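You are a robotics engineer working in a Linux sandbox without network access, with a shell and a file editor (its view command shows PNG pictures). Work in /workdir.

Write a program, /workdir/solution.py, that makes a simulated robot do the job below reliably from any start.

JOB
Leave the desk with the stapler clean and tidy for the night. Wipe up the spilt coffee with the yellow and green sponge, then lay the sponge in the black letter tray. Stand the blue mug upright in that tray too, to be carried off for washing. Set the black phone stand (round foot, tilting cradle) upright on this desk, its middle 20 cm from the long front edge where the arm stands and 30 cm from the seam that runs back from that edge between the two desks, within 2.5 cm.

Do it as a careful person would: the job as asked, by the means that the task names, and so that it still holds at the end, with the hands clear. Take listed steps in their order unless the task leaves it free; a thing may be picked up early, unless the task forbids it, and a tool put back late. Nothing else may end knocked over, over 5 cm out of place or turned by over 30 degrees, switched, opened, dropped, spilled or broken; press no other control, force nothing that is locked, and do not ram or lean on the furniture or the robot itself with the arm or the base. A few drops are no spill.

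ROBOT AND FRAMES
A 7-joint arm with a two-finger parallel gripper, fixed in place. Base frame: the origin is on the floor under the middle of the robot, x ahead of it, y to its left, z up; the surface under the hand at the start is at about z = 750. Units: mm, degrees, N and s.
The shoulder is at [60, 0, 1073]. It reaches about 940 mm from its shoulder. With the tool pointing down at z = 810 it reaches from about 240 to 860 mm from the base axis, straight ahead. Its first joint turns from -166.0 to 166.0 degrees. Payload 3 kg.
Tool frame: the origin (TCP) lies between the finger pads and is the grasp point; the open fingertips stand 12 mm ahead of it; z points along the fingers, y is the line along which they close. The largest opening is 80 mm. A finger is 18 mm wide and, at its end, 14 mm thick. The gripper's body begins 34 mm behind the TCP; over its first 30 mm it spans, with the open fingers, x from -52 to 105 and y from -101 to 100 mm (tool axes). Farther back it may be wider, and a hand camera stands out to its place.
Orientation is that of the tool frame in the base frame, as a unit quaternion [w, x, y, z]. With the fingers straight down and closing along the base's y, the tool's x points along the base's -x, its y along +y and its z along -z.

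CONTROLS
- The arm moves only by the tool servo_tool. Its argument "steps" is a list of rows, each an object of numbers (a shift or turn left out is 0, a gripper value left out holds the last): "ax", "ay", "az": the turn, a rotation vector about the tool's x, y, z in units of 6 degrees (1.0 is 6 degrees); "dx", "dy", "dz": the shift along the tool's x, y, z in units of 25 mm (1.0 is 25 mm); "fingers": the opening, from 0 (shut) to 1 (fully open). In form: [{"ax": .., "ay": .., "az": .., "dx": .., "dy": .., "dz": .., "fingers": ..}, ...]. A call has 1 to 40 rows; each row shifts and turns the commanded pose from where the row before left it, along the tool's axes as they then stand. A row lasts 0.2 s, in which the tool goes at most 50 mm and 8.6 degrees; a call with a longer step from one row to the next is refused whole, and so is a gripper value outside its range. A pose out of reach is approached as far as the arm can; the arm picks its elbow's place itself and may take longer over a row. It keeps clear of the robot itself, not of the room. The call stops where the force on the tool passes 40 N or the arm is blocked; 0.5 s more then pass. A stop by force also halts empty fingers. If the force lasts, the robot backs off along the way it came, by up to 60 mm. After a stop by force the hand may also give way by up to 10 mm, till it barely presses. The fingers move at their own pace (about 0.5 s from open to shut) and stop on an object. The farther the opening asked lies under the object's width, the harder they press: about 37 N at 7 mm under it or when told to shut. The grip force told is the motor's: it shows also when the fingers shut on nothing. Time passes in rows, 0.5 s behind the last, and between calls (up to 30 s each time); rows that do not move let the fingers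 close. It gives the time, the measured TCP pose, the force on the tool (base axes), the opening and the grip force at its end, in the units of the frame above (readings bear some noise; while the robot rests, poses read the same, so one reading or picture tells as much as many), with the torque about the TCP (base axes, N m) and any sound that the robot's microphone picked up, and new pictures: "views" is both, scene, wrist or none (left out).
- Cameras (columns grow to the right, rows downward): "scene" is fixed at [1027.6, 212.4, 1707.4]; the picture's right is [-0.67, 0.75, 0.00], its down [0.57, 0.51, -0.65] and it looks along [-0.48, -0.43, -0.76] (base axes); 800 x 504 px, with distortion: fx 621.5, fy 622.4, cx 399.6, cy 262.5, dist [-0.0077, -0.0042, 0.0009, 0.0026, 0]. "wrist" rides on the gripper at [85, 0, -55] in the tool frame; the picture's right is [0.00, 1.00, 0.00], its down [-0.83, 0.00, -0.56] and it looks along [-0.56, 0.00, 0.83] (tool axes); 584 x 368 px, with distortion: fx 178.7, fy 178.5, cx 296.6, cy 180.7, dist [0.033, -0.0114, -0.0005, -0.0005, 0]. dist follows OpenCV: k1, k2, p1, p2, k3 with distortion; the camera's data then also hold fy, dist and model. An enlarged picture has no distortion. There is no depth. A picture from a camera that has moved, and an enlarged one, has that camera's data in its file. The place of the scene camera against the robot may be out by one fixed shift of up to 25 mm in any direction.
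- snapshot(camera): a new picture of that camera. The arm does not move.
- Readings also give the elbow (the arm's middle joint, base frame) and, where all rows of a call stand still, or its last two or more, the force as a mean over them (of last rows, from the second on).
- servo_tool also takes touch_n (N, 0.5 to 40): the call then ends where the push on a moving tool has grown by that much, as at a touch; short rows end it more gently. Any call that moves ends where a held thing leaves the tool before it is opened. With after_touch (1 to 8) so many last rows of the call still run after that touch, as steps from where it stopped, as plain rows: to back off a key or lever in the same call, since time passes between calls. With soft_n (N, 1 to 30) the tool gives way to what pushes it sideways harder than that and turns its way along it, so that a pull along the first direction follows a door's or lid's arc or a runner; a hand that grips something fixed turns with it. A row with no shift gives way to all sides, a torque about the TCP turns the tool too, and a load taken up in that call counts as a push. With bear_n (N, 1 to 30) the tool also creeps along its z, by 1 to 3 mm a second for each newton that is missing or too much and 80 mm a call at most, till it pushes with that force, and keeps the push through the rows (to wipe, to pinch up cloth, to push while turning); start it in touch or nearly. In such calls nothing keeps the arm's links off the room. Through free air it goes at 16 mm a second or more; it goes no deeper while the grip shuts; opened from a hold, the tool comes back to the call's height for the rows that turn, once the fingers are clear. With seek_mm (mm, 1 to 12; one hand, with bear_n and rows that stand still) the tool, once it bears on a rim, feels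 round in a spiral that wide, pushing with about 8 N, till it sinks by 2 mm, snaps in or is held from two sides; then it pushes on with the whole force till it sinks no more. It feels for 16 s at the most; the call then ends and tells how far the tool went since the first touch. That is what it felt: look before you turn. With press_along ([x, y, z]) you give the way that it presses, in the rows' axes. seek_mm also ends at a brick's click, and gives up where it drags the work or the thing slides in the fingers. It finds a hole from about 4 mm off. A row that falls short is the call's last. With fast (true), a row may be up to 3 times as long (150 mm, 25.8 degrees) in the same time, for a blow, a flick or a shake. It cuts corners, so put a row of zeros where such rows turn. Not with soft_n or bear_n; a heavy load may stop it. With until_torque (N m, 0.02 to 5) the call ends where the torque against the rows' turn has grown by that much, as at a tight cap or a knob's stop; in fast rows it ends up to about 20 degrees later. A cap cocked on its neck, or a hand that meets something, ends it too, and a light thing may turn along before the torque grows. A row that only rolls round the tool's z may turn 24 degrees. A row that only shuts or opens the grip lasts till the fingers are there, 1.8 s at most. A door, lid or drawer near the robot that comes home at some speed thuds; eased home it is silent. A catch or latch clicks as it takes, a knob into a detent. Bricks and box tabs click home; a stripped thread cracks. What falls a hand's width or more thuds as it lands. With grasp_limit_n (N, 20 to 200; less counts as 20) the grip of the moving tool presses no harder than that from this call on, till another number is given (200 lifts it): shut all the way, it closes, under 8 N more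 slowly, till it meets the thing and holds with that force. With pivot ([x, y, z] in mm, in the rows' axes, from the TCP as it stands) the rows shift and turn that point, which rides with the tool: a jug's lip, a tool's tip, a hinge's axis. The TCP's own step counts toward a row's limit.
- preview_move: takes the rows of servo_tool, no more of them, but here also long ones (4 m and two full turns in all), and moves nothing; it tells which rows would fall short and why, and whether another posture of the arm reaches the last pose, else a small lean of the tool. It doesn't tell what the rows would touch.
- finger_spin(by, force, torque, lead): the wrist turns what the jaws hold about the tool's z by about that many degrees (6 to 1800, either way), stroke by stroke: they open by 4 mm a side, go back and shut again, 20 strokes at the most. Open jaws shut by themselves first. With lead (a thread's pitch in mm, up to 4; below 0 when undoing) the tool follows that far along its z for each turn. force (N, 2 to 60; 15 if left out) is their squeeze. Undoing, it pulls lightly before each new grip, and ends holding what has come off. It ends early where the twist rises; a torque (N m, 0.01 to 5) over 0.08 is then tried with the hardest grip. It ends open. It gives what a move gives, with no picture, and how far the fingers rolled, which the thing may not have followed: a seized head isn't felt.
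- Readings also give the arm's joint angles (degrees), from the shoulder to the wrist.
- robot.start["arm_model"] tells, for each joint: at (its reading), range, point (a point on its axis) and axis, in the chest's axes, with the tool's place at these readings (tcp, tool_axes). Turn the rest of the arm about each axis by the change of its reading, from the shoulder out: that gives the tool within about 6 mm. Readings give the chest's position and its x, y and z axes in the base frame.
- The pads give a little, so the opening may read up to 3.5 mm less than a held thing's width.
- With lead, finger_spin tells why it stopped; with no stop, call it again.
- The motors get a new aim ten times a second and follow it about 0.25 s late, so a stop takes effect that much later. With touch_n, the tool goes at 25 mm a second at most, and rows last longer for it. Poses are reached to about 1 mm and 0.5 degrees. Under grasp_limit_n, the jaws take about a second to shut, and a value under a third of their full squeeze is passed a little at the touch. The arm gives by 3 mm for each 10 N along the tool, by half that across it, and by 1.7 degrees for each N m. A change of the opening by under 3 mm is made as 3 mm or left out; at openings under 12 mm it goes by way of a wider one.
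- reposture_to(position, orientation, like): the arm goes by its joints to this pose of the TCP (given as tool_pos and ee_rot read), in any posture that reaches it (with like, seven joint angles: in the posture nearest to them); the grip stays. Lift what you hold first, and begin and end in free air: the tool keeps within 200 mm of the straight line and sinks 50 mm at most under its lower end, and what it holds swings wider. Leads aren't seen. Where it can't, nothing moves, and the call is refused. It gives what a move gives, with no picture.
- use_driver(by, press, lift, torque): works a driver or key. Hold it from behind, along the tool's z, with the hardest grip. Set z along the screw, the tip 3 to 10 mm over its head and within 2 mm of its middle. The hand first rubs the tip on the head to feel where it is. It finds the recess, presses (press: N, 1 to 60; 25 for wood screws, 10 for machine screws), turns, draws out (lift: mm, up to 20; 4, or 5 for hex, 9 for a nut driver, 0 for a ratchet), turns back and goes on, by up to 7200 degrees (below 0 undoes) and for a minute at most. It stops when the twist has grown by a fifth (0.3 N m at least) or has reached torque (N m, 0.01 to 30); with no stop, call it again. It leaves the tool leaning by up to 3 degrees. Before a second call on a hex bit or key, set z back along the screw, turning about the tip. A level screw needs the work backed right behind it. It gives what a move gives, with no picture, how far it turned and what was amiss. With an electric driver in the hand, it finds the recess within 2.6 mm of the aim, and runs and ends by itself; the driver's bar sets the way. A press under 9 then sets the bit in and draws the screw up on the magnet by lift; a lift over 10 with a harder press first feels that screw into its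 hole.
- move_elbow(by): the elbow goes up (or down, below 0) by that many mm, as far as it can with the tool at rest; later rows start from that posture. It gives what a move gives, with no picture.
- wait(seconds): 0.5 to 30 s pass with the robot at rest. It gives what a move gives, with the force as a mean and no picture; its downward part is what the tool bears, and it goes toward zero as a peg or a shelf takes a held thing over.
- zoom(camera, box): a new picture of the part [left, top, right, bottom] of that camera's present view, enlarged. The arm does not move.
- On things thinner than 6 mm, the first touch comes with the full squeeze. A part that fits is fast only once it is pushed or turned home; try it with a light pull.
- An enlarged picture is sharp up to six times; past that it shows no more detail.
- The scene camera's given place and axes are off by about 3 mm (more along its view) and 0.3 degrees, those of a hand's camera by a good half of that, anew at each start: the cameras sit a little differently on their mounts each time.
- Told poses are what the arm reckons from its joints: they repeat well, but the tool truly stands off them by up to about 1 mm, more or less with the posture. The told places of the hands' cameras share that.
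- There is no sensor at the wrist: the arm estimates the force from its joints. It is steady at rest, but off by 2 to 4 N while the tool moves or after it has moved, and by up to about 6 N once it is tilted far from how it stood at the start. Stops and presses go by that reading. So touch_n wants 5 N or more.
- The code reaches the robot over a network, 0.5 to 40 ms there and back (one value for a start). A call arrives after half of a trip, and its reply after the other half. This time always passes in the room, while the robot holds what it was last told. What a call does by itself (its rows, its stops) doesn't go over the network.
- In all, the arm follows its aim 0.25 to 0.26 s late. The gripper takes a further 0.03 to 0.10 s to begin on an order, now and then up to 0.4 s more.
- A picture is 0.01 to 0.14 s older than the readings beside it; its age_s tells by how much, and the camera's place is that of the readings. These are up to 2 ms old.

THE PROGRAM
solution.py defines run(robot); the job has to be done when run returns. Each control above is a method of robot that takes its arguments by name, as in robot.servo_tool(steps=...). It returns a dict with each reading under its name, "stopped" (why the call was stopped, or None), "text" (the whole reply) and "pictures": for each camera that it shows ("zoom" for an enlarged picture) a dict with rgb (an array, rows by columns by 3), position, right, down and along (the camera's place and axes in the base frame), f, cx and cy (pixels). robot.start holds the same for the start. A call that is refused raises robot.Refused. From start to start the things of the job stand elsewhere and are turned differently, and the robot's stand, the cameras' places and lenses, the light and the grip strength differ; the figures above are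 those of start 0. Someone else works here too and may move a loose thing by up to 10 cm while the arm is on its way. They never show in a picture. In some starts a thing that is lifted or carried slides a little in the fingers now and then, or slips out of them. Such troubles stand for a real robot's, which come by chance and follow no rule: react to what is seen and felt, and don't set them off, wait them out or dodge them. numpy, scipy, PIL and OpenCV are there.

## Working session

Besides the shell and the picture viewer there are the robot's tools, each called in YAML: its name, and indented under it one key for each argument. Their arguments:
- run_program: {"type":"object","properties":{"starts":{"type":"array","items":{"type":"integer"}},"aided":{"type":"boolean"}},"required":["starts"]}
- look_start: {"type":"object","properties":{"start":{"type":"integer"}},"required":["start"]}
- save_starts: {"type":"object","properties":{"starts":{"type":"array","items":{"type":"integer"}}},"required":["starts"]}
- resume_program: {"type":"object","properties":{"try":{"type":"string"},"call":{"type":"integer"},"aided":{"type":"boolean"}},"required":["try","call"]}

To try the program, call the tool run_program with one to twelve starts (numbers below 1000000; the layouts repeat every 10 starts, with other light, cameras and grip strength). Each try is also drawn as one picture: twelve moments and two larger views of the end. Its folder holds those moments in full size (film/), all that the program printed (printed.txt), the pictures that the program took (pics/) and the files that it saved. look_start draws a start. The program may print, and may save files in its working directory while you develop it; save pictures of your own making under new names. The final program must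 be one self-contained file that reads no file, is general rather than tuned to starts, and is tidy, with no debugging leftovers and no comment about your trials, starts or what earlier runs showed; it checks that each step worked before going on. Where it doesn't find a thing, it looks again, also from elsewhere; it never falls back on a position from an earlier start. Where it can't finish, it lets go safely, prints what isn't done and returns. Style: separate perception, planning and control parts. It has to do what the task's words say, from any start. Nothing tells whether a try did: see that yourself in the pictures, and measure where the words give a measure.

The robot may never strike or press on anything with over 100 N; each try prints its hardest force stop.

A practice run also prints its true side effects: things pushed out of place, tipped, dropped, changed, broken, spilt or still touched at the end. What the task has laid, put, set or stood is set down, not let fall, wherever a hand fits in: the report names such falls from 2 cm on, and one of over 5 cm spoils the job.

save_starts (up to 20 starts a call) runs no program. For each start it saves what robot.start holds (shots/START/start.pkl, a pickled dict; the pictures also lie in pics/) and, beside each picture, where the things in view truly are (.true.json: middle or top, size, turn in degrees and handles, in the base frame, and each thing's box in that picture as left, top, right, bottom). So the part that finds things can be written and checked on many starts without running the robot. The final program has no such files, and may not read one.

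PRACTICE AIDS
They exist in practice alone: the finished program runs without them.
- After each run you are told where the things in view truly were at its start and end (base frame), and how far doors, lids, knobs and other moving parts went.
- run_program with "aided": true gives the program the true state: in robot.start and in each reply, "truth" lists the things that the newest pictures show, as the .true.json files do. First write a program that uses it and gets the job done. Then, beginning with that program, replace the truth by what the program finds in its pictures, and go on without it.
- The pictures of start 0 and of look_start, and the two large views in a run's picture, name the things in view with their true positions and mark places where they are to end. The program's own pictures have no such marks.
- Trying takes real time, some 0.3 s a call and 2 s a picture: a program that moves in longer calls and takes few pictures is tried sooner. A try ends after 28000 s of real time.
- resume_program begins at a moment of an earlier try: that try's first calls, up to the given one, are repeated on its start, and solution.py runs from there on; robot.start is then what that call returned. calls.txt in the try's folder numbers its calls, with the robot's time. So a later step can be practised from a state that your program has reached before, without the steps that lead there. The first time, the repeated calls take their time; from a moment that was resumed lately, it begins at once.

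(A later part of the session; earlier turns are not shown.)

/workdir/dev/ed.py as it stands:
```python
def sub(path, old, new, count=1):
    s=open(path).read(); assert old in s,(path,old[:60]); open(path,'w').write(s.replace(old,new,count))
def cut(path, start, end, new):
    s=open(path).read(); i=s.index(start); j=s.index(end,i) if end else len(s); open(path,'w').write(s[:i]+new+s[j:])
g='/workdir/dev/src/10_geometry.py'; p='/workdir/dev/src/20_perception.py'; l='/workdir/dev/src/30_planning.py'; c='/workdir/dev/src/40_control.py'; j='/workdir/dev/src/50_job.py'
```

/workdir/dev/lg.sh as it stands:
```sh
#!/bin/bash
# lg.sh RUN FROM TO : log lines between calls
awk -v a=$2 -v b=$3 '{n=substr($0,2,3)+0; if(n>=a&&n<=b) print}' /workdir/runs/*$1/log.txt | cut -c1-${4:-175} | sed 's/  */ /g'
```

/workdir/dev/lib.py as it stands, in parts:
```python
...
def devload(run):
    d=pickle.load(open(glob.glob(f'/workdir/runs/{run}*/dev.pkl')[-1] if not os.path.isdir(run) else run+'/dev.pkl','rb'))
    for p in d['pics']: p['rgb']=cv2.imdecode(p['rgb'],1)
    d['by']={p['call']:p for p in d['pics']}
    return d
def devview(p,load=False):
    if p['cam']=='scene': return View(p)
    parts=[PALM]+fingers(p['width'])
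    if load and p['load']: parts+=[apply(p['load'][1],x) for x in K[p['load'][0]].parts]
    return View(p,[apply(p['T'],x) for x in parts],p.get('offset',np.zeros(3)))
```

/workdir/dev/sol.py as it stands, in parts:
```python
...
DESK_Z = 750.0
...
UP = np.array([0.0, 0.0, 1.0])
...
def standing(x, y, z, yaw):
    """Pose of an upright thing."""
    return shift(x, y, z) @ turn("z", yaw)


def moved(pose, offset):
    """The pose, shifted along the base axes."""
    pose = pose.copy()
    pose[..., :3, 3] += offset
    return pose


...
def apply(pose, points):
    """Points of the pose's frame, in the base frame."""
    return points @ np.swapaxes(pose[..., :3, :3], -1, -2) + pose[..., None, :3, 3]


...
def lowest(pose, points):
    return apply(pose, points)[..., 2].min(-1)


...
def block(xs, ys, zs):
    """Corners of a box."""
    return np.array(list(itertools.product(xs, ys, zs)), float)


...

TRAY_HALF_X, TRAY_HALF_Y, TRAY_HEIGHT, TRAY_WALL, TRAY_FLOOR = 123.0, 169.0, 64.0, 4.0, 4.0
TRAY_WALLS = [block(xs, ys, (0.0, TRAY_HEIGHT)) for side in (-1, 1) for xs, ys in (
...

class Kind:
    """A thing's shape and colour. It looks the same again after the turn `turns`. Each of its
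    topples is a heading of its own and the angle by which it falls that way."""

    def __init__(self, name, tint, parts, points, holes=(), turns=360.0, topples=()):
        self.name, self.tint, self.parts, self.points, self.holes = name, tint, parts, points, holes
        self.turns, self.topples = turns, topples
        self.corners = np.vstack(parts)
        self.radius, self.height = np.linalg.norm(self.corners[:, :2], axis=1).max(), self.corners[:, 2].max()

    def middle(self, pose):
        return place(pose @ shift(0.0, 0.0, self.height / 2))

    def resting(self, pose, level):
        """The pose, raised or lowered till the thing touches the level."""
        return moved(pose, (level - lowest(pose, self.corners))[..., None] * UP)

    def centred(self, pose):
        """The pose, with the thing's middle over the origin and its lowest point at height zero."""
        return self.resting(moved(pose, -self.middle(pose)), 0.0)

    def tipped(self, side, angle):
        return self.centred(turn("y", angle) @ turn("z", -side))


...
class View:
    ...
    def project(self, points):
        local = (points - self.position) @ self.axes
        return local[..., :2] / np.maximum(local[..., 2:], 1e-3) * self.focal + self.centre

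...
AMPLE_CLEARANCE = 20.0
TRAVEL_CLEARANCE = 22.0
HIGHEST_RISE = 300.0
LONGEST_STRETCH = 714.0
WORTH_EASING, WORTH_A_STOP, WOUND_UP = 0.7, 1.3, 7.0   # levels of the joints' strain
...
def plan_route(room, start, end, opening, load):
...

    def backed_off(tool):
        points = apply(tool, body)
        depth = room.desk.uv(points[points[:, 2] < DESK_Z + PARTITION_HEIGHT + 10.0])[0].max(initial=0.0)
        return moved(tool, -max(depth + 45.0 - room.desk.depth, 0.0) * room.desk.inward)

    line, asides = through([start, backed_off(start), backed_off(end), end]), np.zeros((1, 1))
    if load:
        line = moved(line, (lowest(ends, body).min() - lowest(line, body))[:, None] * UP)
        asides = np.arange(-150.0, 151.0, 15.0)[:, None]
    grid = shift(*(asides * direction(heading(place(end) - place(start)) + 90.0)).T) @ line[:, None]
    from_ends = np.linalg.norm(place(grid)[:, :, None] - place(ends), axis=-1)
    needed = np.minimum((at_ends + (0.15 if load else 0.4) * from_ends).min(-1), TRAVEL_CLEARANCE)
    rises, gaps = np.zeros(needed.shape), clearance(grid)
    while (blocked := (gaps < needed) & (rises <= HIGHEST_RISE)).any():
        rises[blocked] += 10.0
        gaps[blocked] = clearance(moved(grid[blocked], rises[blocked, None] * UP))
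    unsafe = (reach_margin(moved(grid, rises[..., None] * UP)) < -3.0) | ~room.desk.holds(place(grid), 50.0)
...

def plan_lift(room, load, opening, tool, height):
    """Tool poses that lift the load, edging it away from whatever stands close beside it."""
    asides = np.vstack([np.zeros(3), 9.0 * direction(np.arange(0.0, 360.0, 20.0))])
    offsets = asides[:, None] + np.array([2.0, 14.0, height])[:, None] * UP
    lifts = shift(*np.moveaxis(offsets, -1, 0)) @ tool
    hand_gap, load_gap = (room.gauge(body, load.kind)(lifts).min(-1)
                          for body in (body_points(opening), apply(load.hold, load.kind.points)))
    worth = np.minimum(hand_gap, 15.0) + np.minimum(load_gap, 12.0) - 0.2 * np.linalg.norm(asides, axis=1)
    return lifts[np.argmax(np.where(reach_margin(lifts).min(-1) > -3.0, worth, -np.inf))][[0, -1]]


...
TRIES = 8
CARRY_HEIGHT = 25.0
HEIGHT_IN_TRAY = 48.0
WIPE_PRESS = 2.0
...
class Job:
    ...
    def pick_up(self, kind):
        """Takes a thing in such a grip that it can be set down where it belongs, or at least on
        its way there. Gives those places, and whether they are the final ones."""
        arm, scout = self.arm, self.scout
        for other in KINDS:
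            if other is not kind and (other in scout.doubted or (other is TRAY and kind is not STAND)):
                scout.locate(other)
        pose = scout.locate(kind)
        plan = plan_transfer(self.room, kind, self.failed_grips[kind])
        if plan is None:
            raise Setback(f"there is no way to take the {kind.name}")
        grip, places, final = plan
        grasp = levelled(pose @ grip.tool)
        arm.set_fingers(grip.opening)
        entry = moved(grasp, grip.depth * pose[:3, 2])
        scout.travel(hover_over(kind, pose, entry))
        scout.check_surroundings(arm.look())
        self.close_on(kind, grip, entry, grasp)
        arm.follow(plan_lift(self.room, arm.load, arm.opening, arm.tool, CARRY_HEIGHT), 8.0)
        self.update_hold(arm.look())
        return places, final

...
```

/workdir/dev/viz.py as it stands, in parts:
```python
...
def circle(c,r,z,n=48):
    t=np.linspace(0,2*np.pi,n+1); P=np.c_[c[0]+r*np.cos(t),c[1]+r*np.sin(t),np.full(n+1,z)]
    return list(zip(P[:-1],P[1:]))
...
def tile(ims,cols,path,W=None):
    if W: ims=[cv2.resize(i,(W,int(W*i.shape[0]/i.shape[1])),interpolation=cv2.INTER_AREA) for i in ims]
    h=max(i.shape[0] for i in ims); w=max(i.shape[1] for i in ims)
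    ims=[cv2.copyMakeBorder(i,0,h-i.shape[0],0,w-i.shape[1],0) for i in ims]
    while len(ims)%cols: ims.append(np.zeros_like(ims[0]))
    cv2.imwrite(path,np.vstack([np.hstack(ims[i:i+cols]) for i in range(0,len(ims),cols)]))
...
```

View /workdir/dev/t.png

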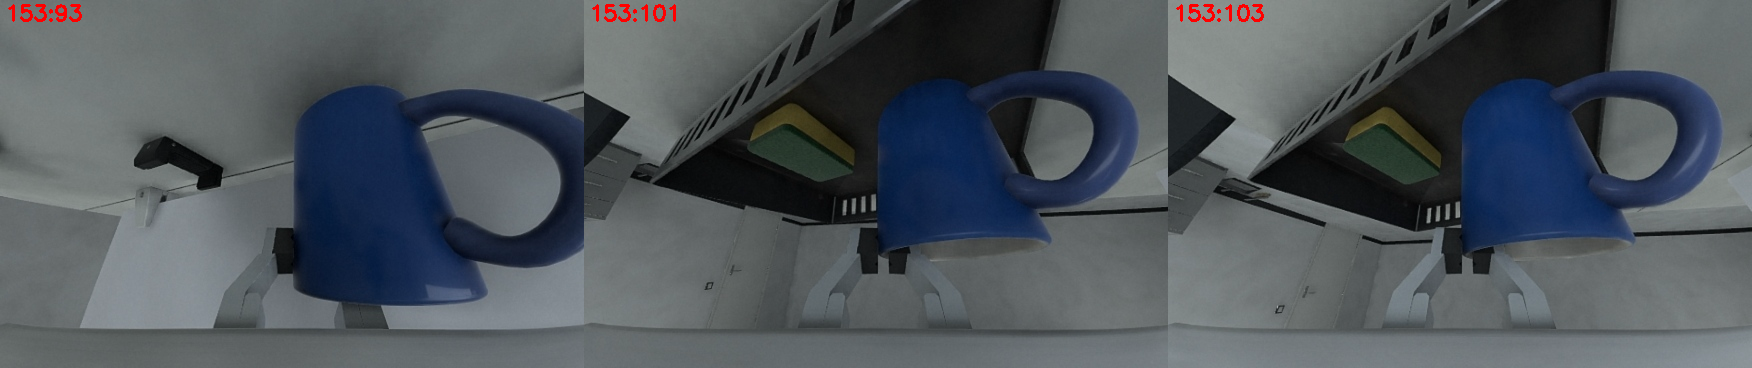

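```bash
cd /workdir/dev && cat lib.py | head -40; grep -n "LOCATE tray" -A3 /workdir/runs/029_start153/log.txt | cut -c1-120 | head -20;  grep -n "LOCATE tray" -A3 /workdir/runs/029_start155/log.txt | cut -c1-120 | head -8; grep -n "LOCATE tray" -A3 /workdir/runs/029_start159/log.txt | cut -c1-120 | head -8
```

```text
import glob,pickle,time,sys,os
src=''.join(open(f).read() for f in sorted(glob.glob('/workdir/dev/src/*.py')))
open('/workdir/dev/sol.py','w').write(src)
from sol import *
import viz
np.set_printoptions(precision=2, suppress=True, linewidth=160)
K={k.name:k for k in KINDS}
def tool_of(p):
    T=np.eye(4); T[:3,3]=p['tool'][0]; T[:3,:3]=p['tool'][1]; return T
def mkview(p):
    if 'tool' not in p: return View(p)
    return View(p,[apply(tool_of(p),x) for x in [PALM]+fingers(p.get('width',80))])
def load(s):
    d=pickle.load(open(f'/workdir/runs/008_start{s}/data.pkl','rb'))
    return d
def cen(t): return np.array(t.get('centre',t.get('top')),float)
def truepose(name,T):
    if name=='sponge':
        c=np.array(T[name]['corners']); e=[c[1]-c[0]+c[2]-c[3],c[2]-c[1]+c[3]-c[0]]; e=max(e,key=lambda v:np.linalg.norm(v[:2]))
        return standing(*cen(T[name])[:2],750,heading(e))
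    if name=='mug':
        y=T[name]['yaw']; return standing(*(cen(T[name])-19*direction(y))[:2],750,y)
    t=T['letter tray' if name=='tray' else name]; return standing(*cen(t)[:2],750,t['yaw'])
def truedesk(T):
    t=T['front right desk']; yaw=t['yaw']+90; inw=direction(yaw); al=direction(yaw-90)
    return Desk(cen(t)-290*inw-600*al,inw,al,612)
def overlay(v,kind,pose,im=None,col=(0,0,255)):
    if im is None: im=np.clip(v.colour[:,:,::-1]*(170/v.white),0,255).astype(np.uint8).copy(); im[v.valid==0]//=2
    m=v.silhouette([apply(pose,p) for p in kind.parts],[apply(pose,h) for h in kind.holes])
    c,_=cv2.findContours(m,cv2.RETR_LIST,cv2.CHAIN_APPROX_NONE); cv2.drawContours(im,c,-1,col,1); return im
def devload(run):
    d=pickle.load(open(glob.glob(f'/workdir/runs/{run}*/dev.pkl')[-1] if not os.path.isdir(run) else run+'/dev.pkl','rb'))
    for p in d['pics']: p['rgb']=cv2.imdecode(p['rgb'],1)
    d['by']={p['call']:p for p in d['pics']}
    return d
def devview(p,load=False):
    if p['cam']=='scene': return View(p)
    parts=[PALM]+fingers(p['width'])
    if load and p['load']: parts+=[apply(p['load'][1],x) for x in K[p['load'][0]].parts]
    return View(p,[apply(p['T'],x) for x in parts],p.get('offset',np.zeros(3)))
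15:[ 15  17.0] LOCATE tray
16-[ 16  21.1]    servo 13  [656, 405] 1127.4 F [0, 0, 2] w 79.9 0.0 q [35, 39, -1, 52, 1, 94, 0]  
17-[ 17  21.1]   fit_resting tray (714.6 504.7 750.0 y-162 l0) m0.94 s1.00 g0.19 0.3s
18-[ 17  21.1] LOCATE sponge
--
39:[ 35  46.7] LOCATE tray
40-[ 36  50.4]    servo 15  [640, 447] 1133.6 F [2, 0, -2] w 79.9 0.0 q [38, 39, 0, 52, 0, 90, 0]  
41-[ 37  50.4]   fit_resting tray (715.1 504.4 750.0 y-161 l0) m0.94 s1.00 g0.20 0.3s
42-[ 37  50.4] LOCATE sponge
--
91:[ 75 159.4] LOCATE tray
92-[ 76 162.3]    servo 11  [638, 447] 1132.7 F [1, 2, 2] w 79.9 0.0 q [49, 40, -20, 53, 12, 90, -5]  
93-[ 77 162.3]   fit_resting tray (715.4 504.8 750.0 y-162 l0) m0.94 s0.89 g0.21 0.3s
94-[ 77 162.3] LOCATE sponge
--
98:[ 79 164.4] LOCATE tray
99-[ 80 167.2]    servo 6  [639, 446] 1131.9 F [2, 0, 2] w 79.9 0.1 q [49, 39, -20, 54, 13, 90, -5]  
100-[ 81 167.2]   fit_resting tray (715.3 505.4 750.0 y-162 l0) m0.93 s0.89 g0.21 0.3s
101-[ 81 167.2] LOCATE mug
--
12:[ 12  14.1] LOCATE tray
13-[ 13  18.1]    servo 13  [688, 380] 1136.1 F [0, 0, -2] w 80.1 0.0 q [43, 38, -20, 55, 12, 87, -5]  
14-[ 14  18.1]   fit_resting tray (827.6 421.9 750.0 y35 l0) m0.89 s1.00 g0.21 0.3s
15-[ 14  18.1] LOCATE sponge
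--
46:[ 48  67.1] LOCATE tray
47-[ 49  70.8]    servo 15  [708, 357] 1142.8 F [0, 1, -1] w 80.1 0.1 q [41, 37, -21, 58, 13, 84, -6]  
48-[ 50  70.8]   fit_resting tray (828.1 422.7 750.0 y35 l0) m0.89 s1.00 g0.21 0.3s
9:[  9   6.6] LOCATE tray
10-[ 10  11.0]    servo 15  [429, -654] 1141.4 F [-1, 0, -1] w 80.0 0.0 q [-49, 39, -20, 55, 13, 83, -5]  
11-[ 11  11.0]   fit_resting tray (468.1 -815.7 750.0 y-48 l0) m0.90 s1.00 g0.23 0.3s
12-[ 11  11.0] LOCATE sponge
--
33:[ 29  38.2] LOCATE tray
34-[ 30  42.1]    servo 16  [396, -669] 1145.3 F [2, -1, -1] w 80.0 0.0 q [-50, 36, -22, 59, 13, 80, -6]  
35-[ 31  42.1]   fit_resting tray (473.6 -824.0 750.0 y-50 l0) m0.87 s1.00 g0.20 0.3s
```

```bash
cd /workdir/dev && cat > q15.py <<'E'
from lib import *
ims=[]
for run,call,tr in (('029_start153',17,(713,505,750,-162)),('029_start159',11,(464,-814,750,-48))):
    d=devload(run); p=d['by'][call]; v=devview(p)
    im=(np.clip(p['rgb'][:,:,::-1]/v.white,0,1)**0.55*255).astype(np.uint8); s=1.6; im=cv2.resize(im,None,None,s,s,cv2.INTER_CUBIC)
    pose=standing(*tr)
    for z,col in((0,(0,255,0)),(10,(0,255,255)),(20,(0,0,255))):
        for x in (-90,-45,0,45,90):
            q=(v.project(apply(pose,np.array([[x,-169.,z]])))[0]+.5)*s-.5; cv2.circle(im,tuple(np.round(q).astype(int)),1,col,-1)
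    ims.append(im)
print([i.shape for i in ims]); viz.tile(ims,2,'t.png',W=934)
E
python3 q15.py
```

```text
[(595, 934, 3), (595, 934, 3)]
```

View /workdir/dev/t.png

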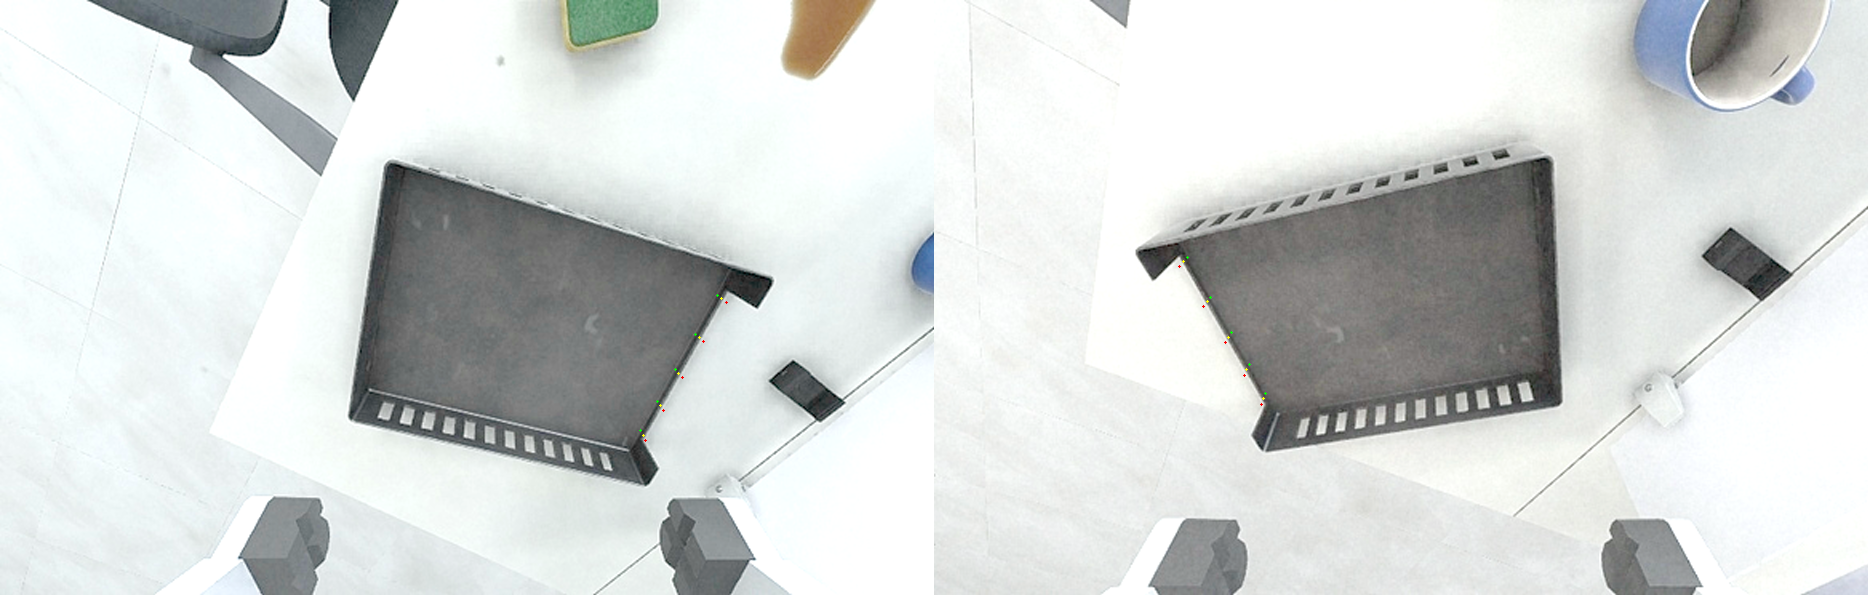

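```bash
cd /workdir/dev && cp -r src src_v5 && python3 - <<'E'
from ed import *
cut(g,"TRAY_HALF_X, TRAY_HALF_Y, TRAY_HEIGHT","\n\nclass Kind",'''TRAY_HALF_X, TRAY_HALF_Y, TRAY_HEIGHT, TRAY_LIP, TRAY_WALL, TRAY_FLOOR = 123.0, 169.0, 64.0, 11.0, 4.0, 4.0
TRAY_WALLS = [block(side * np.array(xs), ys, (0.0, height)) for side in (-1, 1) for xs, ys, height in (
    ((0.0, TRAY_HALF_X), (TRAY_HALF_Y - TRAY_WALL, TRAY_HALF_Y), TRAY_HEIGHT),                   # back
    ((TRAY_HALF_X - TRAY_WALL, TRAY_HALF_X), (-TRAY_HALF_Y, TRAY_HALF_Y), TRAY_HEIGHT),          # side
    ((99.0, TRAY_HALF_X), (-TRAY_HALF_Y, TRAY_WALL - TRAY_HALF_Y), TRAY_HEIGHT),                 # beside the opening
    ((0.0, 99.0), (-TRAY_HALF_Y, TRAY_WALL - TRAY_HALF_Y), TRAY_LIP))]                           # below the opening
TRAY_SHAPE = [block((-TRAY_HALF_X, TRAY_HALF_X), (-TRAY_HALF_Y, TRAY_HALF_Y), (0.0, TRAY_FLOOR))] + TRAY_WALLS
''')
E
cat inject.py inj.sh; grep -h "route n" /workdir/runs/029*/log.txt | cut -c1-140 | sed 's/  */ /g'
```

```text
# ---- development only: drop the load on purpose, to practise the recovery ----
_TARGET={'stand':STAND,'mug':MUG}['@KIND@']; _FORCE=@FORCE@; _armed=[True]
_steps=Job.steps
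def _some(self):
    s=_steps(self); return [s[3]] if _TARGET is STAND else s[1:3]
Job.steps=_some
_travel=Scout.travel
def _dropping(self,end):
    arm=self.arm
    if not(_armed[0] and arm.load and arm.load.kind is _TARGET): return _travel(self,end)
    _armed[0]=False
    rng=np.random.default_rng(int(np.asarray(arm.robot.start['pictures']['scene']['rgb'],np.int64).sum()))
    route=plan_route(self.room,arm.tool,end,arm.opening,arm.load)
    low=lowest(route,arm.body)-DESK_Z
    if rng.random()<_FORCE:
        n=int(len(route)*(rng.uniform(0.4,0.9) if _TARGET is STAND else rng.choice([0.2,0.3,1.0])))-1
        arm.sweep(route[1:n+1]); how='tip'
        for _ in range(30):
            ax=rng.choice(['x','y']); ang=rng.choice([-1,1])*(55 if _TARGET is STAND else 50)
            T=arm.tool@turn(ax,ang); T=moved(T,(DESK_Z+(15 if low[n]<50 else 75)-lowest(T,arm.body))*UP)
            if wrist_state(T)[0]<700 and wrist_state(T)[1]>-15 and self.room.gauge(arm.body)(T)>15 and lowest(T,apply(arm.load.hold,_TARGET.corners))<DESK_Z+(40 if low[n]<50 else 90): break
        else: T=arm.tool
        back=arm.tool
        with contextlib.suppress(Setback): arm.follow([moved(back,30*UP),moved(T,30*UP),T])
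        ld=arm.load; arm.load=None; arm.set_fingers(min(arm.opening+25,80)); arm.servo([moved(arm.tool,70*UP),moved(back,50*UP)],30.); arm.load=ld
        _log('INJECT tip',ax,ang,n,len(route))
    else:
        w=np.where(low>35,3.,0.5); w[:2]=0; n=rng.choice(len(route),p=w/w.sum())
        arm.sweep(route[1:max(n-2,2)])
        rows=rows_along([arm.tool,*route[max(n-2,2):n+3]],35.) or [{}]
        for r in rows[len(rows)//2-(len(rows)>2):]: r['fingers']=min(arm.opening+8,80)/80
        arm.state=arm.call('servo_tool',steps=rows); arm.set_fingers(0.0)
        _log('INJECT slip',n,len(route),'low',int(low[n]))
    arm.check_grip(); return _travel(self,end)
Scout.travel=_dropping
#!/bin/bash
cd /workdir/dev; (cat src/*.py devwrap.py; sed "s/@KIND@/$1/; s/@FORCE@/$2/" inject.py) > ../solution.py; python -m pyflakes ../solution.py 2>/dev/null | head -5
[ 55 79.1] route n23 len265 low [25, 25, 25, 25, 25, 25, 25, 25] 1.1s
[ 73 159.2] route n23 len156 low [13, 13, 13, 13, 13, 13, 26, 86] 0.7s
[ 75 164.4] route n32 len465 low [87, 67, 52, 52, 52, 52, 52, 92, 82, 62, 52] 1.3s
[ 99 212.5] route n32 len634 low [24, 24, 24, 24, 24, 24, 24, 24, 94, 84, 52] 1.2s
[127 262.5] route n34 len467 low [25, 25, 25, 25, 25, 25, 25, 25, 25, 25, 25, 25] 2.1s
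[ 44 66.4] route n20 len220 low [24, 24, 24, 24, 24, 24, 25] 0.9s
[ 64 146.2] route n22 len147 low [7, 7, 7, 7, 7, 7, 66, 86] 0.8s
[ 66 151.3] route n28 len472 low [87, 67, 52, 52, 52, 92, 92, 72, 52, 52] 0.9s
[103 215.3] route n33 len581 low [13, 13, 13, 13, 13, 13, 13, 13, 93, 93, 83] 1.0s
[131 261.2] route n30 len431 low [25, 35, 25, 25, 25, 25, 25, 25, 25, 25] 2.9s
[ 44 65.1] route n18 len174 low [24, 24, 24, 24, 24, 25] 0.8s
[ 59 110.1] route n20 len196 low [7, 7, 7, 7, 7, 19, 99] 0.9s
[ 61 115.4] route n22 len328 low [99, 79, 52, 52, 52, 52, 52, 52] 0.7s
[ 86 156.3] route n27 len502 low [24, 24, 24, 24, 24, 24, 54, 94, 64] 0.9s
[114 205.8] route n31 len433 low [25, 25, 25, 25, 25, 25, 25, 25, 25, 25, 25] 2.0s
[ 47 64.7] route n33 len165 low [25, 25, 25, 25, 25, 25, 25, 25, 25, 25, 25] 2.2s
[ 68 137.9] route n28 len143 low [8, 8, 8, 8, 8, 8, 8, 8, 59, 99] 2.1s
[ 70 145.8] route n24 len469 low [98, 78, 52, 52, 72, 92, 82, 52] 1.0s
[ 93 185.5] route n28 len416 low [24, 24, 24, 24, 24, 24, 24, 24, 32, 52] 0.7s
[101 197.4] route n7 len16 low [36, 36, 52] 0.2s
[104 200.0] route n30 len278 low [62, 55, 85, 95, 35, 25, 25, 25, 25, 25] 1.5s
[131 248.5] route n33 len286 low [25, 25, 25, 25, 25, 25, 25, 65, 85, 85, 52] 1.6s
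[158 297.2] route n31 len433 low [25, 25, 25, 25, 25, 25, 25, 25, 25, 25, 25] 2.7s
[166 311.7] route n8 len7 low [21, 21, 25] 0.3s
[ 61 87.3] route n22 len125 low [24, 24, 24, 24, 24, 24, 24, 25] 0.9s
[ 79 156.0] route n33 len256 low [13, 13, 13, 13, 13, 13, 13, 13, 13, 26, 86] 0.7s
[ 81 163.1] route n35 len533 low [86, 66, 52, 52, 52, 52, 62, 92, 82, 82, 52, 52] 1.6s
[122 230.7] route n16 len200 low [25, 55, 85, 85, 55, 52] 1.2s
[155 286.8] route n31 len441 low [24, 24, 24, 24, 24, 24, 24, 24, 24, 24, 25] 1.8s
[ 60 90.1] route n19 len218 low [26, 25, 25, 25, 25, 25, 25] 1.0s
[ 80 164.6] route n21 len164 low [15, 15, 15, 15, 15, 15, 86] 0.9s
[ 82 169.6] route n23 len424 low [86, 66, 52, 62, 92, 52, 52, 52] 0.8s
[109 217.3] route n25 len460 low [25, 25, 25, 25, 25, 35, 95, 85, 52] 1.2s
[163 317.6] route n28 len368 low [25, 25, 25, 25, 25, 25, 25, 25, 25, 25] 2.4s
[ 62 90.4] route n18 len181 low [25, 25, 25, 25, 25, 25] 0.7s
[ 80 160.1] route n14 len177 low [11, 11, 11, 19, 99] 0.8s
[ 82 163.8] route n27 len526 low [98, 78, 52, 52, 52, 52, 92, 72, 52] 0.9s
[121 231.2] route n32 len521 low [24, 24, 24, 24, 24, 24, 24, 94, 94, 84, 52] 1.0s
[148 282.5] route n35 len530 low [25, 45, 45, 25, 25, 25, 25, 25, 25, 25, 25, 25] 2.7s
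[154 295.6] route n7 len2 low [23, 23, 25] 0.3s
[ 44 60.2] route n22 len109 low [29, 25, 25, 25, 25, 25, 25, 25] 1.0s
[ 64 115.5] route n25 len221 low [16, 16, 16, 16, 16, 16, 16, 26, 86] 1.6s
[ 66 122.5] route n43 len390 low [85, 65, 52, 52, 52, 52, 82, 92, 52, 52, 52, 52, 52, 52, 52] 1.0s
[110 203.6] route n21 len336 low [24, 24, 24, 44, 64, 64, 54] 0.8s
[137 248.5] route n33 len468 low [25, 25, 25, 25, 25, 25, 25, 25, 25, 25, 25] 2.7s
[ 45 64.3] route n24 len285 low [23, 23, 23, 23, 23, 23, 23, 25] 1.3s
[ 63 136.1] route n10 len96 low [10, 10, 58, 98] 0.3s
[ 65 138.6] route n18 len312 low [98, 78, 52, 92, 82, 52] 0.8s
[110 229.3] route n32 len394 low [25, 25, 25, 25, 25, 25, 25, 25, 95, 85, 52] 1.1s
[141 286.4] route n32 len452 low [24, 24, 24, 24, 24, 24, 24, 24, 24, 24, 25] 2.2s
[ 41 59.9] route n18 len181 low [25, 25, 25, 25, 25, 25] 0.3s
[ 55 105.6] route n12 len135 low [14, 14, 14, 80] 0.6s
[ 62 114.3] route n29 len525 low [81, 61, 52, 52, 52, 52, 52, 92, 92, 62] 0.9s
[ 65 122.7] route n23 len393 low [62, 85, 95, 45, 25, 25, 25, 25] 1.9s
[ 88 166.4] route n24 len418 low [24, 24, 24, 24, 34, 94, 94, 84] 1.9s
[111 210.4] route n17 len287 low [24, 24, 34, 94, 84, 64] 0.6s
[138 259.3] route n31 len440 low [24, 24, 24, 24, 24, 24, 24, 24, 24, 24, 25] 2.1s
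```

```bash
cd /workdir/dev && ./lg.sh 029_start151 78 112 170 | grep -v "fit_near\|fit_resting"; grep -h "fit_held" /workdir/runs/029*/log.txt | cut -c1-140 | sed 's/  */ /g' | awk '{print $4,$5,$(NF-6),$(NF-5),$(NF-4),$(NF-3),$(NF-2),$(NF-1)}' | column -c 200
```

```text
[ 78 175.4] servo 13 [503, 644] 1023.6 F [2, -3, 0] w 80.1 0.0 q [62, 46, -12, 59, 10, 70, -10] 
[ 80 177.3] servo 7 [363, 720] 1023.5 F [2, 0, 1] w 80.1 0.1 q [75, 46, -13, 59, 9, 71, 2] 
[ 81 177.3] plan_transfer mug op36 width6 (504.7 739.9 831.0 tw10 t32) clear 40 desk 71 reach 25 final True 5.7s
[ 82 185.3] servo 1 [363, 721] 1023.2 F [1, 1, 0] w 36.4 0.1 q [74, 46, -12, 59, 9, 71, 2] 
[ 83 187.6] servo 9 [505, 740] 889.5 F [-1, -1, 2] w 36.4 0.2 q [60, 60, -2, 63, 16, 26, -22] 
[ 84 187.6] !! SETBACK the mug may have been moved
[ 84 187.6] FREE_HAND
[ 85 188.4] servo 1 [505, 740] 890.0 F [-1, -1, 2] w 36.4 0.1 q [60, 60, -3, 63, 16, 26, -21] 
[ 85 188.4] PICK_UP mug
[ 85 188.4] LOCATE tray
[ 86 192.5] servo 18 [689, 377] 1135.5 F [0, -2, 1] w 36.4 0.1 q [42, 38, -20, 56, 13, 87, -5] 
[ 87 192.5] LOCATE mug
[ 88 195.9] servo 13 [504, 644] 1022.9 F [-2, -3, 1] w 36.4 0.0 q [62, 46, -11, 59, 9, 71, -9] 
[ 90 197.9] servo 7 [362, 721] 1022.1 F [-3, -2, 1] w 36.4 0.1 q [74, 46, -11, 59, 8, 71, 3] 
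[ 92 200.4] servo 5 [432, 672] 1012.6 F [-1, -1, -1] w 36.4 0.0 q [66, 49, -10, 53, 8, 80, -9] 
[ 94 202.4] servo 7 [286, 734] 1012.8 F [1, -1, 1] w 36.4 0.1 q [77, 49, -7, 52, 5, 80, 4] 
[ 95 202.4] plan_transfer mug op36 width6 (405.6 722.6 825.5 tw-4 t10) clear 40 desk 106 reach 33 final True 2.0s
[ 96 206.0] servo 1 [285, 734] 1012.8 F [0, -1, 1] w 36.4 0.1 q [77, 49, -7, 52, 5, 80, 4] 
[ 97 208.1] servo 8 [405, 723] 888.4 F [0, -3, 1] w 36.4 0.0 q [71, 54, -10, 65, 10, 52, 1] 
[ 99 212.9] servo 21 {'touch_n': 7.0} [405, 723] 825.2 F [0, -1, 2] w 36.4 0.1 q [71, 60, -9, 64, 9, 46, 1] 
[101 213.9] servo 1 [405, 723] 824.4 F [1, -1, 2] w 5.4 37.3 q [71, 60, -9, 64, 10, 46, 1] 
[101 213.9] plan_lift [0. 0. 2.] 0.0s
[102 215.3] servo 4 [405, 723] 848.0 F [0, -3, -2] w 4.2 36.9 q [71, 58, -10, 65, 9, 48, 1] 
[103 215.3] fit_held mug (379.3 749.6 768.2 y-90 l9) m0.88 s0.90 g0.27 dx2.2 dz4.7 rot-9.0 0.0s
[103 215.3] SET_DOWN
[103 215.3] route n33 len581 low [13, 13, 13, 13, 13, 13, 13, 13, 93, 93, 83] 1.0s
[104 223.7] servo 33 [696, 441] 882.2 F [-1, 0, -2] w 4.2 37.1 q [44, 55, -14, 64, 14, 62, -16] 
[105 223.7] fit_held mug (668.8 465.0 802.5 y-105 l0) m0.90 s0.90 g0.01 dx-0.1 dz-0.5 rot-0.0 0.0s
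[106 227.9] servo 20 {'touch_n': 5.0} [696, 440] 836.4 F [0, 0, -1] w 4.2 36.8 q [44, 59, -15, 64, 16, 59, -17] stopped in row 18: TOUCH; the commanded pose now lies o
[106 227.9] LET_GO
[107 228.8] servo 1 [695, 441] 836.2 F [1, 0, 1] w 34.3 0.0 q [44, 59, -16, 64, 16, 59, -17] 
[108 230.3] servo 5 [695, 441] 893.6 F [1, -3, -1] w 34.3 0.1 q [45, 54, -16, 64, 15, 63, -16] 
[108 230.3] IS_IN_TRAY mug
[108 230.3] LOCATE tray
[109 232.7] servo 9 [691, 377] 1136.2 F [0, -2, 2] w 34.3 0.0 q [42, 39, -19, 54, 12, 88, -5] 
[110 232.7] LOCATE mug
[111 234.5] servo 5 [694, 384] 1009.4 F [0, -2, 1] w 34.3 0.1 q [43, 44, -18, 63, 12, 78, -12] bash: column: command not found
```

```bash
cd /workdir/dev && python3 - <<'E'
from ed import *
sub(j,"CARRY_HEIGHT = 25.0\n","")
sub(l,"TRAVEL_CLEARANCE = 22.0\n","TRAVEL_CLEARANCE = 22.0\nCARRY_HEIGHT = 25.0\n")
sub(l,"""        line = moved(line, (lowest(ends, body).min() - lowest(line, body))[:, None] * UP)
""","""        level = max(lowest(ends, body).min(), DESK_Z + CARRY_HEIGHT)
        line = moved(line, (level - lowest(line, body))[:, None] * UP)
""")
sub(l,"def plan_lift(room, load, opening, tool, height):","def plan_lift(room, load, opening, tool):")
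sub(l,"np.array([2.0, 14.0, height])","np.array([2.0, 14.0, CARRY_HEIGHT])")
sub(j,"plan_lift(self.room, arm.load, arm.opening, arm.tool, CARRY_HEIGHT)","plan_lift(self.room, arm.load, arm.opening, arm.tool)")
E
./inj.sh mug 0.7
```

```text
(no output)
```

run_program:
  starts: [160,161,162,163,164,167]
  aided: true

```text
start 160: the program ran to its end; ended at 193 s after 119 calls; force stops 0; side effects: none; picture: runs/030_start160/film.png
truly, at the start (base frame, mm): sponge middle [383.0, -403.0, 766.0]; letter tray top [501.0, -749.0, 754.0], turned 90.0 degrees; mug middle [758.0, -439.0, 797.0], turned -64.0 degrees; phone stand middle [861.0, -157.0, 760.0], turned -178.0 degrees; front right desk top [590.0, -400.0, 750.0], turned -90.0 degrees
truly, at the end (base frame, mm): sponge middle [494.0, -736.0, 770.0]; letter tray top [501.0, -749.0, 754.0], turned 90.0 degrees; mug middle [405.0, -761.0, 801.0], turned -106.0 degrees; phone stand middle [861.0, -157.0, 760.0], turned -178.0 degrees; front right desk top [590.0, -400.0, 750.0], turned -90.0 degrees
truly, parts that move: front right office chair backrest turns from 0 (shut) to 2 (open) degrees: -0 at the start, -0 to -0 on the way, -0 at the end; clamp jaw slides from 0 (shut) to 32 (open) mm: -0 at the start, -0 to -0 on the way, -0 at the end; stapler arm turns from 0 (shut) to 7 (open) degrees: 0 at the start, 0 to 0 on the way, 0 at the end; phone stand cradle turns from 0 (shut) to 50 (open) degrees: 0 at the start, 0 to 0 on the way, 0 at the end; staple magazine turns from 0 (shut) to 6 (open) degrees: -0 at the start, -0 to -0 on the way, -0 at the end; ball head camera plate turns from 0 (shut) to 120 (open) degrees: -0 at the start, -0 to -0 on the way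, -0 at the end; ball head thumb screw turns from 0 (shut) to 180 (open) degrees: 0 at the start, 0 to 0 on the way, 0 at the end; front right office chair seat turns from 0 (shut) to 12 (open) degrees: -0 at the start, -0 to -0 on the way, -0 at the end
Setback in trying to put the mug in the tray: the mug has slipped out of the fingers.
The desk is clean and tidy.

start 161: the program ran to its end; ended at 287 s after 150 calls; force stops 0; side effects: mug tipped; mug was dropped, not set down; mug was let fall 9 cm into its place; picture: runs/030_start161/film.png
truly, at the start (base frame, mm): sponge middle [307.0, 377.0, 766.0]; letter tray top [782.0, 436.0, 754.0], turned 105.0 degrees; mug middle [473.0, 735.0, 797.0], turned -83.0 degrees; phone stand middle [259.0, 863.0, 760.0], turned 117.0 degrees; front right desk top [450.0, 590.0, 750.0], turned 0.0 degrees
truly, at the end (base frame, mm): sponge middle [775.0, 413.0, 770.0]; letter tray top [782.0, 436.0, 754.0], turned 105.0 degrees; mug middle [706.0, 457.0, 792.0], turned -89.0 degrees; phone stand middle [259.0, 863.0, 760.0], turned 117.0 degrees; front right desk top [450.0, 590.0, 750.0], turned 0.0 degrees
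truly, parts that move: stapler arm turns from 0 (shut) to 7 (open) degrees: 0 at the start, 0 to 0 on the way, 0 at the end; clamp jaw slides from 0 (shut) to 32 (open) mm: -0 at the start, -0 to -0 on the way, -0 at the end; phone stand cradle turns from 0 (shut) to 50 (open) degrees: 0 at the start, 0 to 0 on the way, 0 at the end; staple magazine turns from 0 (shut) to 6 (open) degrees: -0 at the start, -0 to -0 on the way, -0 at the end; ball head camera plate turns from 0 (shut) to 120 (open) degrees: -0 at the start, -0 to -0 on the way, -0 at the end; ball head thumb screw turns from 0 (shut) to 180 (open) degrees: 0 at the start, 0 to 0 on the way, 0 at the end; front right office chair backrest turns from 0 (shut) to 2 (open) degrees: -0 at the start, -0 to -0 on the way, -0 at the end; front right office chair seat turns from 0 (shut) to 12 (open) degrees: -0 at the start, -0 to -0 on the way, -0 at the end
Setback in trying to put the mug in the tray: the mug has slipped out of the fingers.
Setback in trying to put the mug in the tray: there is no way to take the mug.
Setback in trying to put the mug in the tray: there is no way to take the mug.
Setback in trying to put the mug in the tray: the sponge may have been moved.
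Setback in trying to put the mug in the tray: there is no way to take the mug.
Setback in trying to put the mug in the tray: the mug may have been moved.
Setback in trying to put the mug in the tray: the mug may have been moved.
Setback in trying to put the mug in the tray: the mug may have been moved.
Not done: put the mug in the tray.

start 162: the program ran to its end; ended at 181 s after 108 calls; force stops 0; side effects: sponge was laid on the spill, not wiped over it; picture: runs/030_start162/film.png
truly, at the start (base frame, mm): sponge middle [363.0, -295.0, 766.0]; letter tray top [368.0, -584.0, 754.0], turned 172.0 degrees; mug middle [716.0, -421.0, 797.0], turned 165.0 degrees; phone stand middle [809.0, -201.0, 760.0], turned -14.0 degrees; front right desk top [540.0, -400.0, 750.0], turned -90.0 degrees; stapler arm middle [736.0, -126.0, 792.0], turned to 0.0 degrees (shut 0.0, open 7.0); staple magazine middle [736.0, -123.0, 771.0], turned to -0.0 degrees (shut 0.0, open 6.0); stapler middle [736.0, -124.0, 763.0], turned -81.0 degrees; camera ball head middle [793.0, -89.0, 767.0], turned -90.0 degrees; ball head thumb screw middle [796.0, -61.0, 768.0], turned to 0.0 degrees (shut 0.0, open 180.0)
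truly, at the end (base frame, mm): sponge middle [380.0, -494.0, 770.0]; letter tray top [368.0, -584.0, 754.0], turned 172.0 degrees; mug middle [400.0, -594.0, 801.0], turned 139.0 degrees; phone stand middle [809.0, -201.0, 760.0], turned -14.0 degrees; front right desk top [540.0, -400.0, 750.0], turned -90.0 degrees
truly, parts that move: stapler arm turns from 0 (shut) to 7 (open) degrees: 0 at the start, 0 to 0 on the way, 0 at the end; staple magazine turns from 0 (shut) to 6 (open) degrees: -0 at the start, -0 to -0 on the way, -0 at the end; ball head thumb screw turns from 0 (shut) to 180 (open) degrees: 0 at the start, 0 to 0 on the way, 0 at the end; clamp jaw slides from 0 (shut) to 32 (open) mm: -0 at the start, -0 to -0 on the way, -0 at the end; phone stand cradle turns from 0 (shut) to 50 (open) degrees: 0 at the start, 0 to 0 on the way, 0 at the end; ball head camera plate turns from 0 (shut) to 120 (open) degrees: -0 at the start, -0 to -0 on the way, -0 at the end; front right office chair backrest turns from 0 (shut) to 2 (open) degrees: -0 at the start, -0 to -0 on the way, -0 at the end; front right office chair seat turns from 0 (shut) to 12 (open) degrees: -0 at the start, -0 to -0 on the way, -0 at the end
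Setback in trying to put the mug in the tray: the mug has slipped out of the fingers.
The desk is clean and tidy.

start 163: the program ran to its end; ended at 236 s after 151 calls; force stops 1, the hardest at 40 N; side effects: sponge was laid on the spill, not wiped over it; picture: runs/030_start163/film.png
truly, at the start (base frame, mm): sponge middle [452.0, 367.0, 766.0]; letter tray top [713.0, 505.0, 754.0], turned -162.0 degrees; mug middle [402.0, 788.0, 797.0], turned -145.0 degrees; phone stand middle [250.0, 818.0, 760.0], turned -57.0 degrees; front right desk top [450.0, 540.0, 750.0], turned 0.0 degrees
truly, at the end (base frame, mm): sponge middle [693.0, 452.0, 770.0]; mug middle [659.0, 550.0, 801.0], turned 77.0 degrees; phone stand middle [250.0, 818.0, 760.0], turned -57.0 degrees; front right desk top [450.0, 540.0, 750.0], turned 0.0 degrees
truly, parts that move: clamp jaw slides from 0 (shut) to 32 (open) mm: -0 at the start, -0 to -0 on the way, -0 at the end; phone stand cradle turns from 0 (shut) to 50 (open) degrees: 0 at the start, 0 to 0 on the way, 0 at the end; stapler arm turns from 0 (shut) to 7 (open) degrees: 0 at the start, 0 to 0 on the way, 0 at the end; staple magazine turns from 0 (shut) to 6 (open) degrees: -0 at the start, -0 to -0 on the way, -0 at the end; ball head camera plate turns from 0 (shut) to 120 (open) degrees: -0 at the start, -0 to -0 on the way, -0 at the end; ball head thumb screw turns from 0 (shut) to 180 (open) degrees: 0 at the start, 0 to 0 on the way, 0 at the end; front right office chair backrest turns from 0 (shut) to 2 (open) degrees: -0 at the start, -0 to -0 on the way, -0 at the end; front right office chair seat turns from 0 (shut) to 12 (open) degrees: -0 at the start, -0 to -0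 on the way, -0 at the end
Setback in trying to put the mug in the tray: the mug may have been moved.
Setback in trying to put the mug in the tray: the mug has slipped out of the fingers.
Setback in trying to put the mug in the tray: the sponge may have been moved.
The desk is clean and tidy.

start 164: the program ran to its end; ended at 177 s after 116 calls; force stops 0; side effects: none; picture: runs/030_start164/film.png
truly, at the start (base frame, mm): sponge middle [353.0, -289.0, 766.0]; letter tray top [504.0, -770.0, 754.0], turned 85.0 degrees; mug middle [553.0, -523.0, 797.0], turned 36.0 degrees; phone stand middle [764.0, -214.0, 760.0], turned -155.0 degrees; front right desk top [490.0, -450.0, 750.0], turned -90.0 degrees
truly, at the end (base frame, mm): sponge middle [509.0, -724.0, 770.0]; letter tray top [504.0, -769.0, 754.0], turned 85.0 degrees; mug middle [427.0, -736.0, 801.0], turned -90.0 degrees; phone stand middle [764.0, -214.0, 760.0], turned -155.0 degrees; front right desk top [490.0, -450.0, 750.0], turned -90.0 degrees
truly, parts that move: stapler arm turns from 0 (shut) to 7 (open) degrees: 0 at the start, 0 to 0 on the way, 0 at the end; staple magazine turns from 0 (shut) to 6 (open) degrees: -0 at the start, -0 to -0 on the way, -0 at the end; phone stand cradle turns from 0 (shut) to 50 (open) degrees: 0 at the start, 0 to 0 on the way, 0 at the end; clamp jaw slides from 0 (shut) to 32 (open) mm: -0 at the start, -0 to -0 on the way, -0 at the end; ball head camera plate turns from 0 (shut) to 120 (open) degrees: -0 at the start, -0 to -0 on the way, -0 at the end; ball head thumb screw turns from 0 (shut) to 180 (open) degrees: 0 at the start, 0 to 0 on the way, 0 at the end; front right office chair backrest turns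 from 0 (shut) to 2 (open) degrees: -0 at the start, -0 to -0 on the way, -0 at the end; front right office chair seat turns from 0 (shut) to 12 (open) degrees: -0 at the start, -0 to -0 on the way, -0 at the end
The desk is clean and tidy.

start 167: the program ran to its end; ended at 830 s after 489 calls; force stops 0; side effects: mug tipped; picture: runs/030_start167/film.png
truly, at the start (base frame, mm): sponge middle [277.0, 520.0, 766.0]; letter tray top [764.0, 513.0, 754.0], turned -127.0 degrees; mug middle [427.0, 695.0, 797.0], turned 26.0 degrees; phone stand middle [291.0, 804.0, 760.0], turned 9.0 degrees; front right desk top [500.0, 540.0, 750.0], turned 0.0 degrees; stapler arm middle [226.0, 736.0, 792.0], turned to 0.0 degrees (shut 0.0, open 7.0); staple magazine middle [223.0, 736.0, 771.0], turned to -0.0 degrees (shut 0.0, open 6.0); stapler middle [224.0, 736.0, 763.0], turned 10.0 degrees
truly, at the end (base frame, mm): sponge middle [680.0, 547.0, 770.0]; letter tray top [764.0, 513.0, 754.0], turned -127.0 degrees; mug middle [355.0, 402.0, 781.0], turned -34.0 degrees; phone stand middle [291.0, 804.0, 760.0], turned 9.0 degrees; front right desk top [500.0, 540.0, 750.0], turned 0.0 degrees
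truly, parts that move: stapler arm turns from 0 (shut) to 7 (open) degrees: 0 at the start, 0 to 0 on the way, 0 at the end; staple magazine turns from 0 (shut) to 6 (open) degrees: -0 at the start, -0 to -0 on the way, -0 at the end; phone stand cradle turns from 0 (shut) to 50 (open) degrees: 0 at the start, 0 to 0 on the way, 0 at the end; ball head thumb screw turns from 0 (shut) to 180 (open) degrees: 0 at the start, 0 to 0 on the way, 0 at the end; ball head camera plate turns from 0 (shut) to 120 (open) degrees: -0 at the start, -0 to -0 on the way, -0 at the end; clamp jaw slides from 0 (shut) to 32 (open) mm: -0 at the start, -0 to -0 on the way, -0 at the end; front right office chair backrest turns from 0 (shut) to 2 (open) degrees: -0 at the start, -0 to -0 on the way, -0 at the end; front right office chair seat turns from 0 (shut) to 12 (open) degrees: -0 at the start, -0 to -0 on the way, -0 at the end
Setback in trying to put the mug in the tray: the mug has slipped out of the fingers.
Setback in trying to put the mug in the tray: the mug may have been moved.
Setback in trying to put the mug in the tray: its check failed.
Setback in trying to put the mug in the tray: its check failed.
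Setback in trying to put the mug in the tray: its check failed.
Setback in trying to put the mug in the tray: its check failed.
Setback in trying to put the mug in the tray: its check failed.
Setback in trying to put the mug in the tray: its check failed.
Not done: put the mug in the tray.
```

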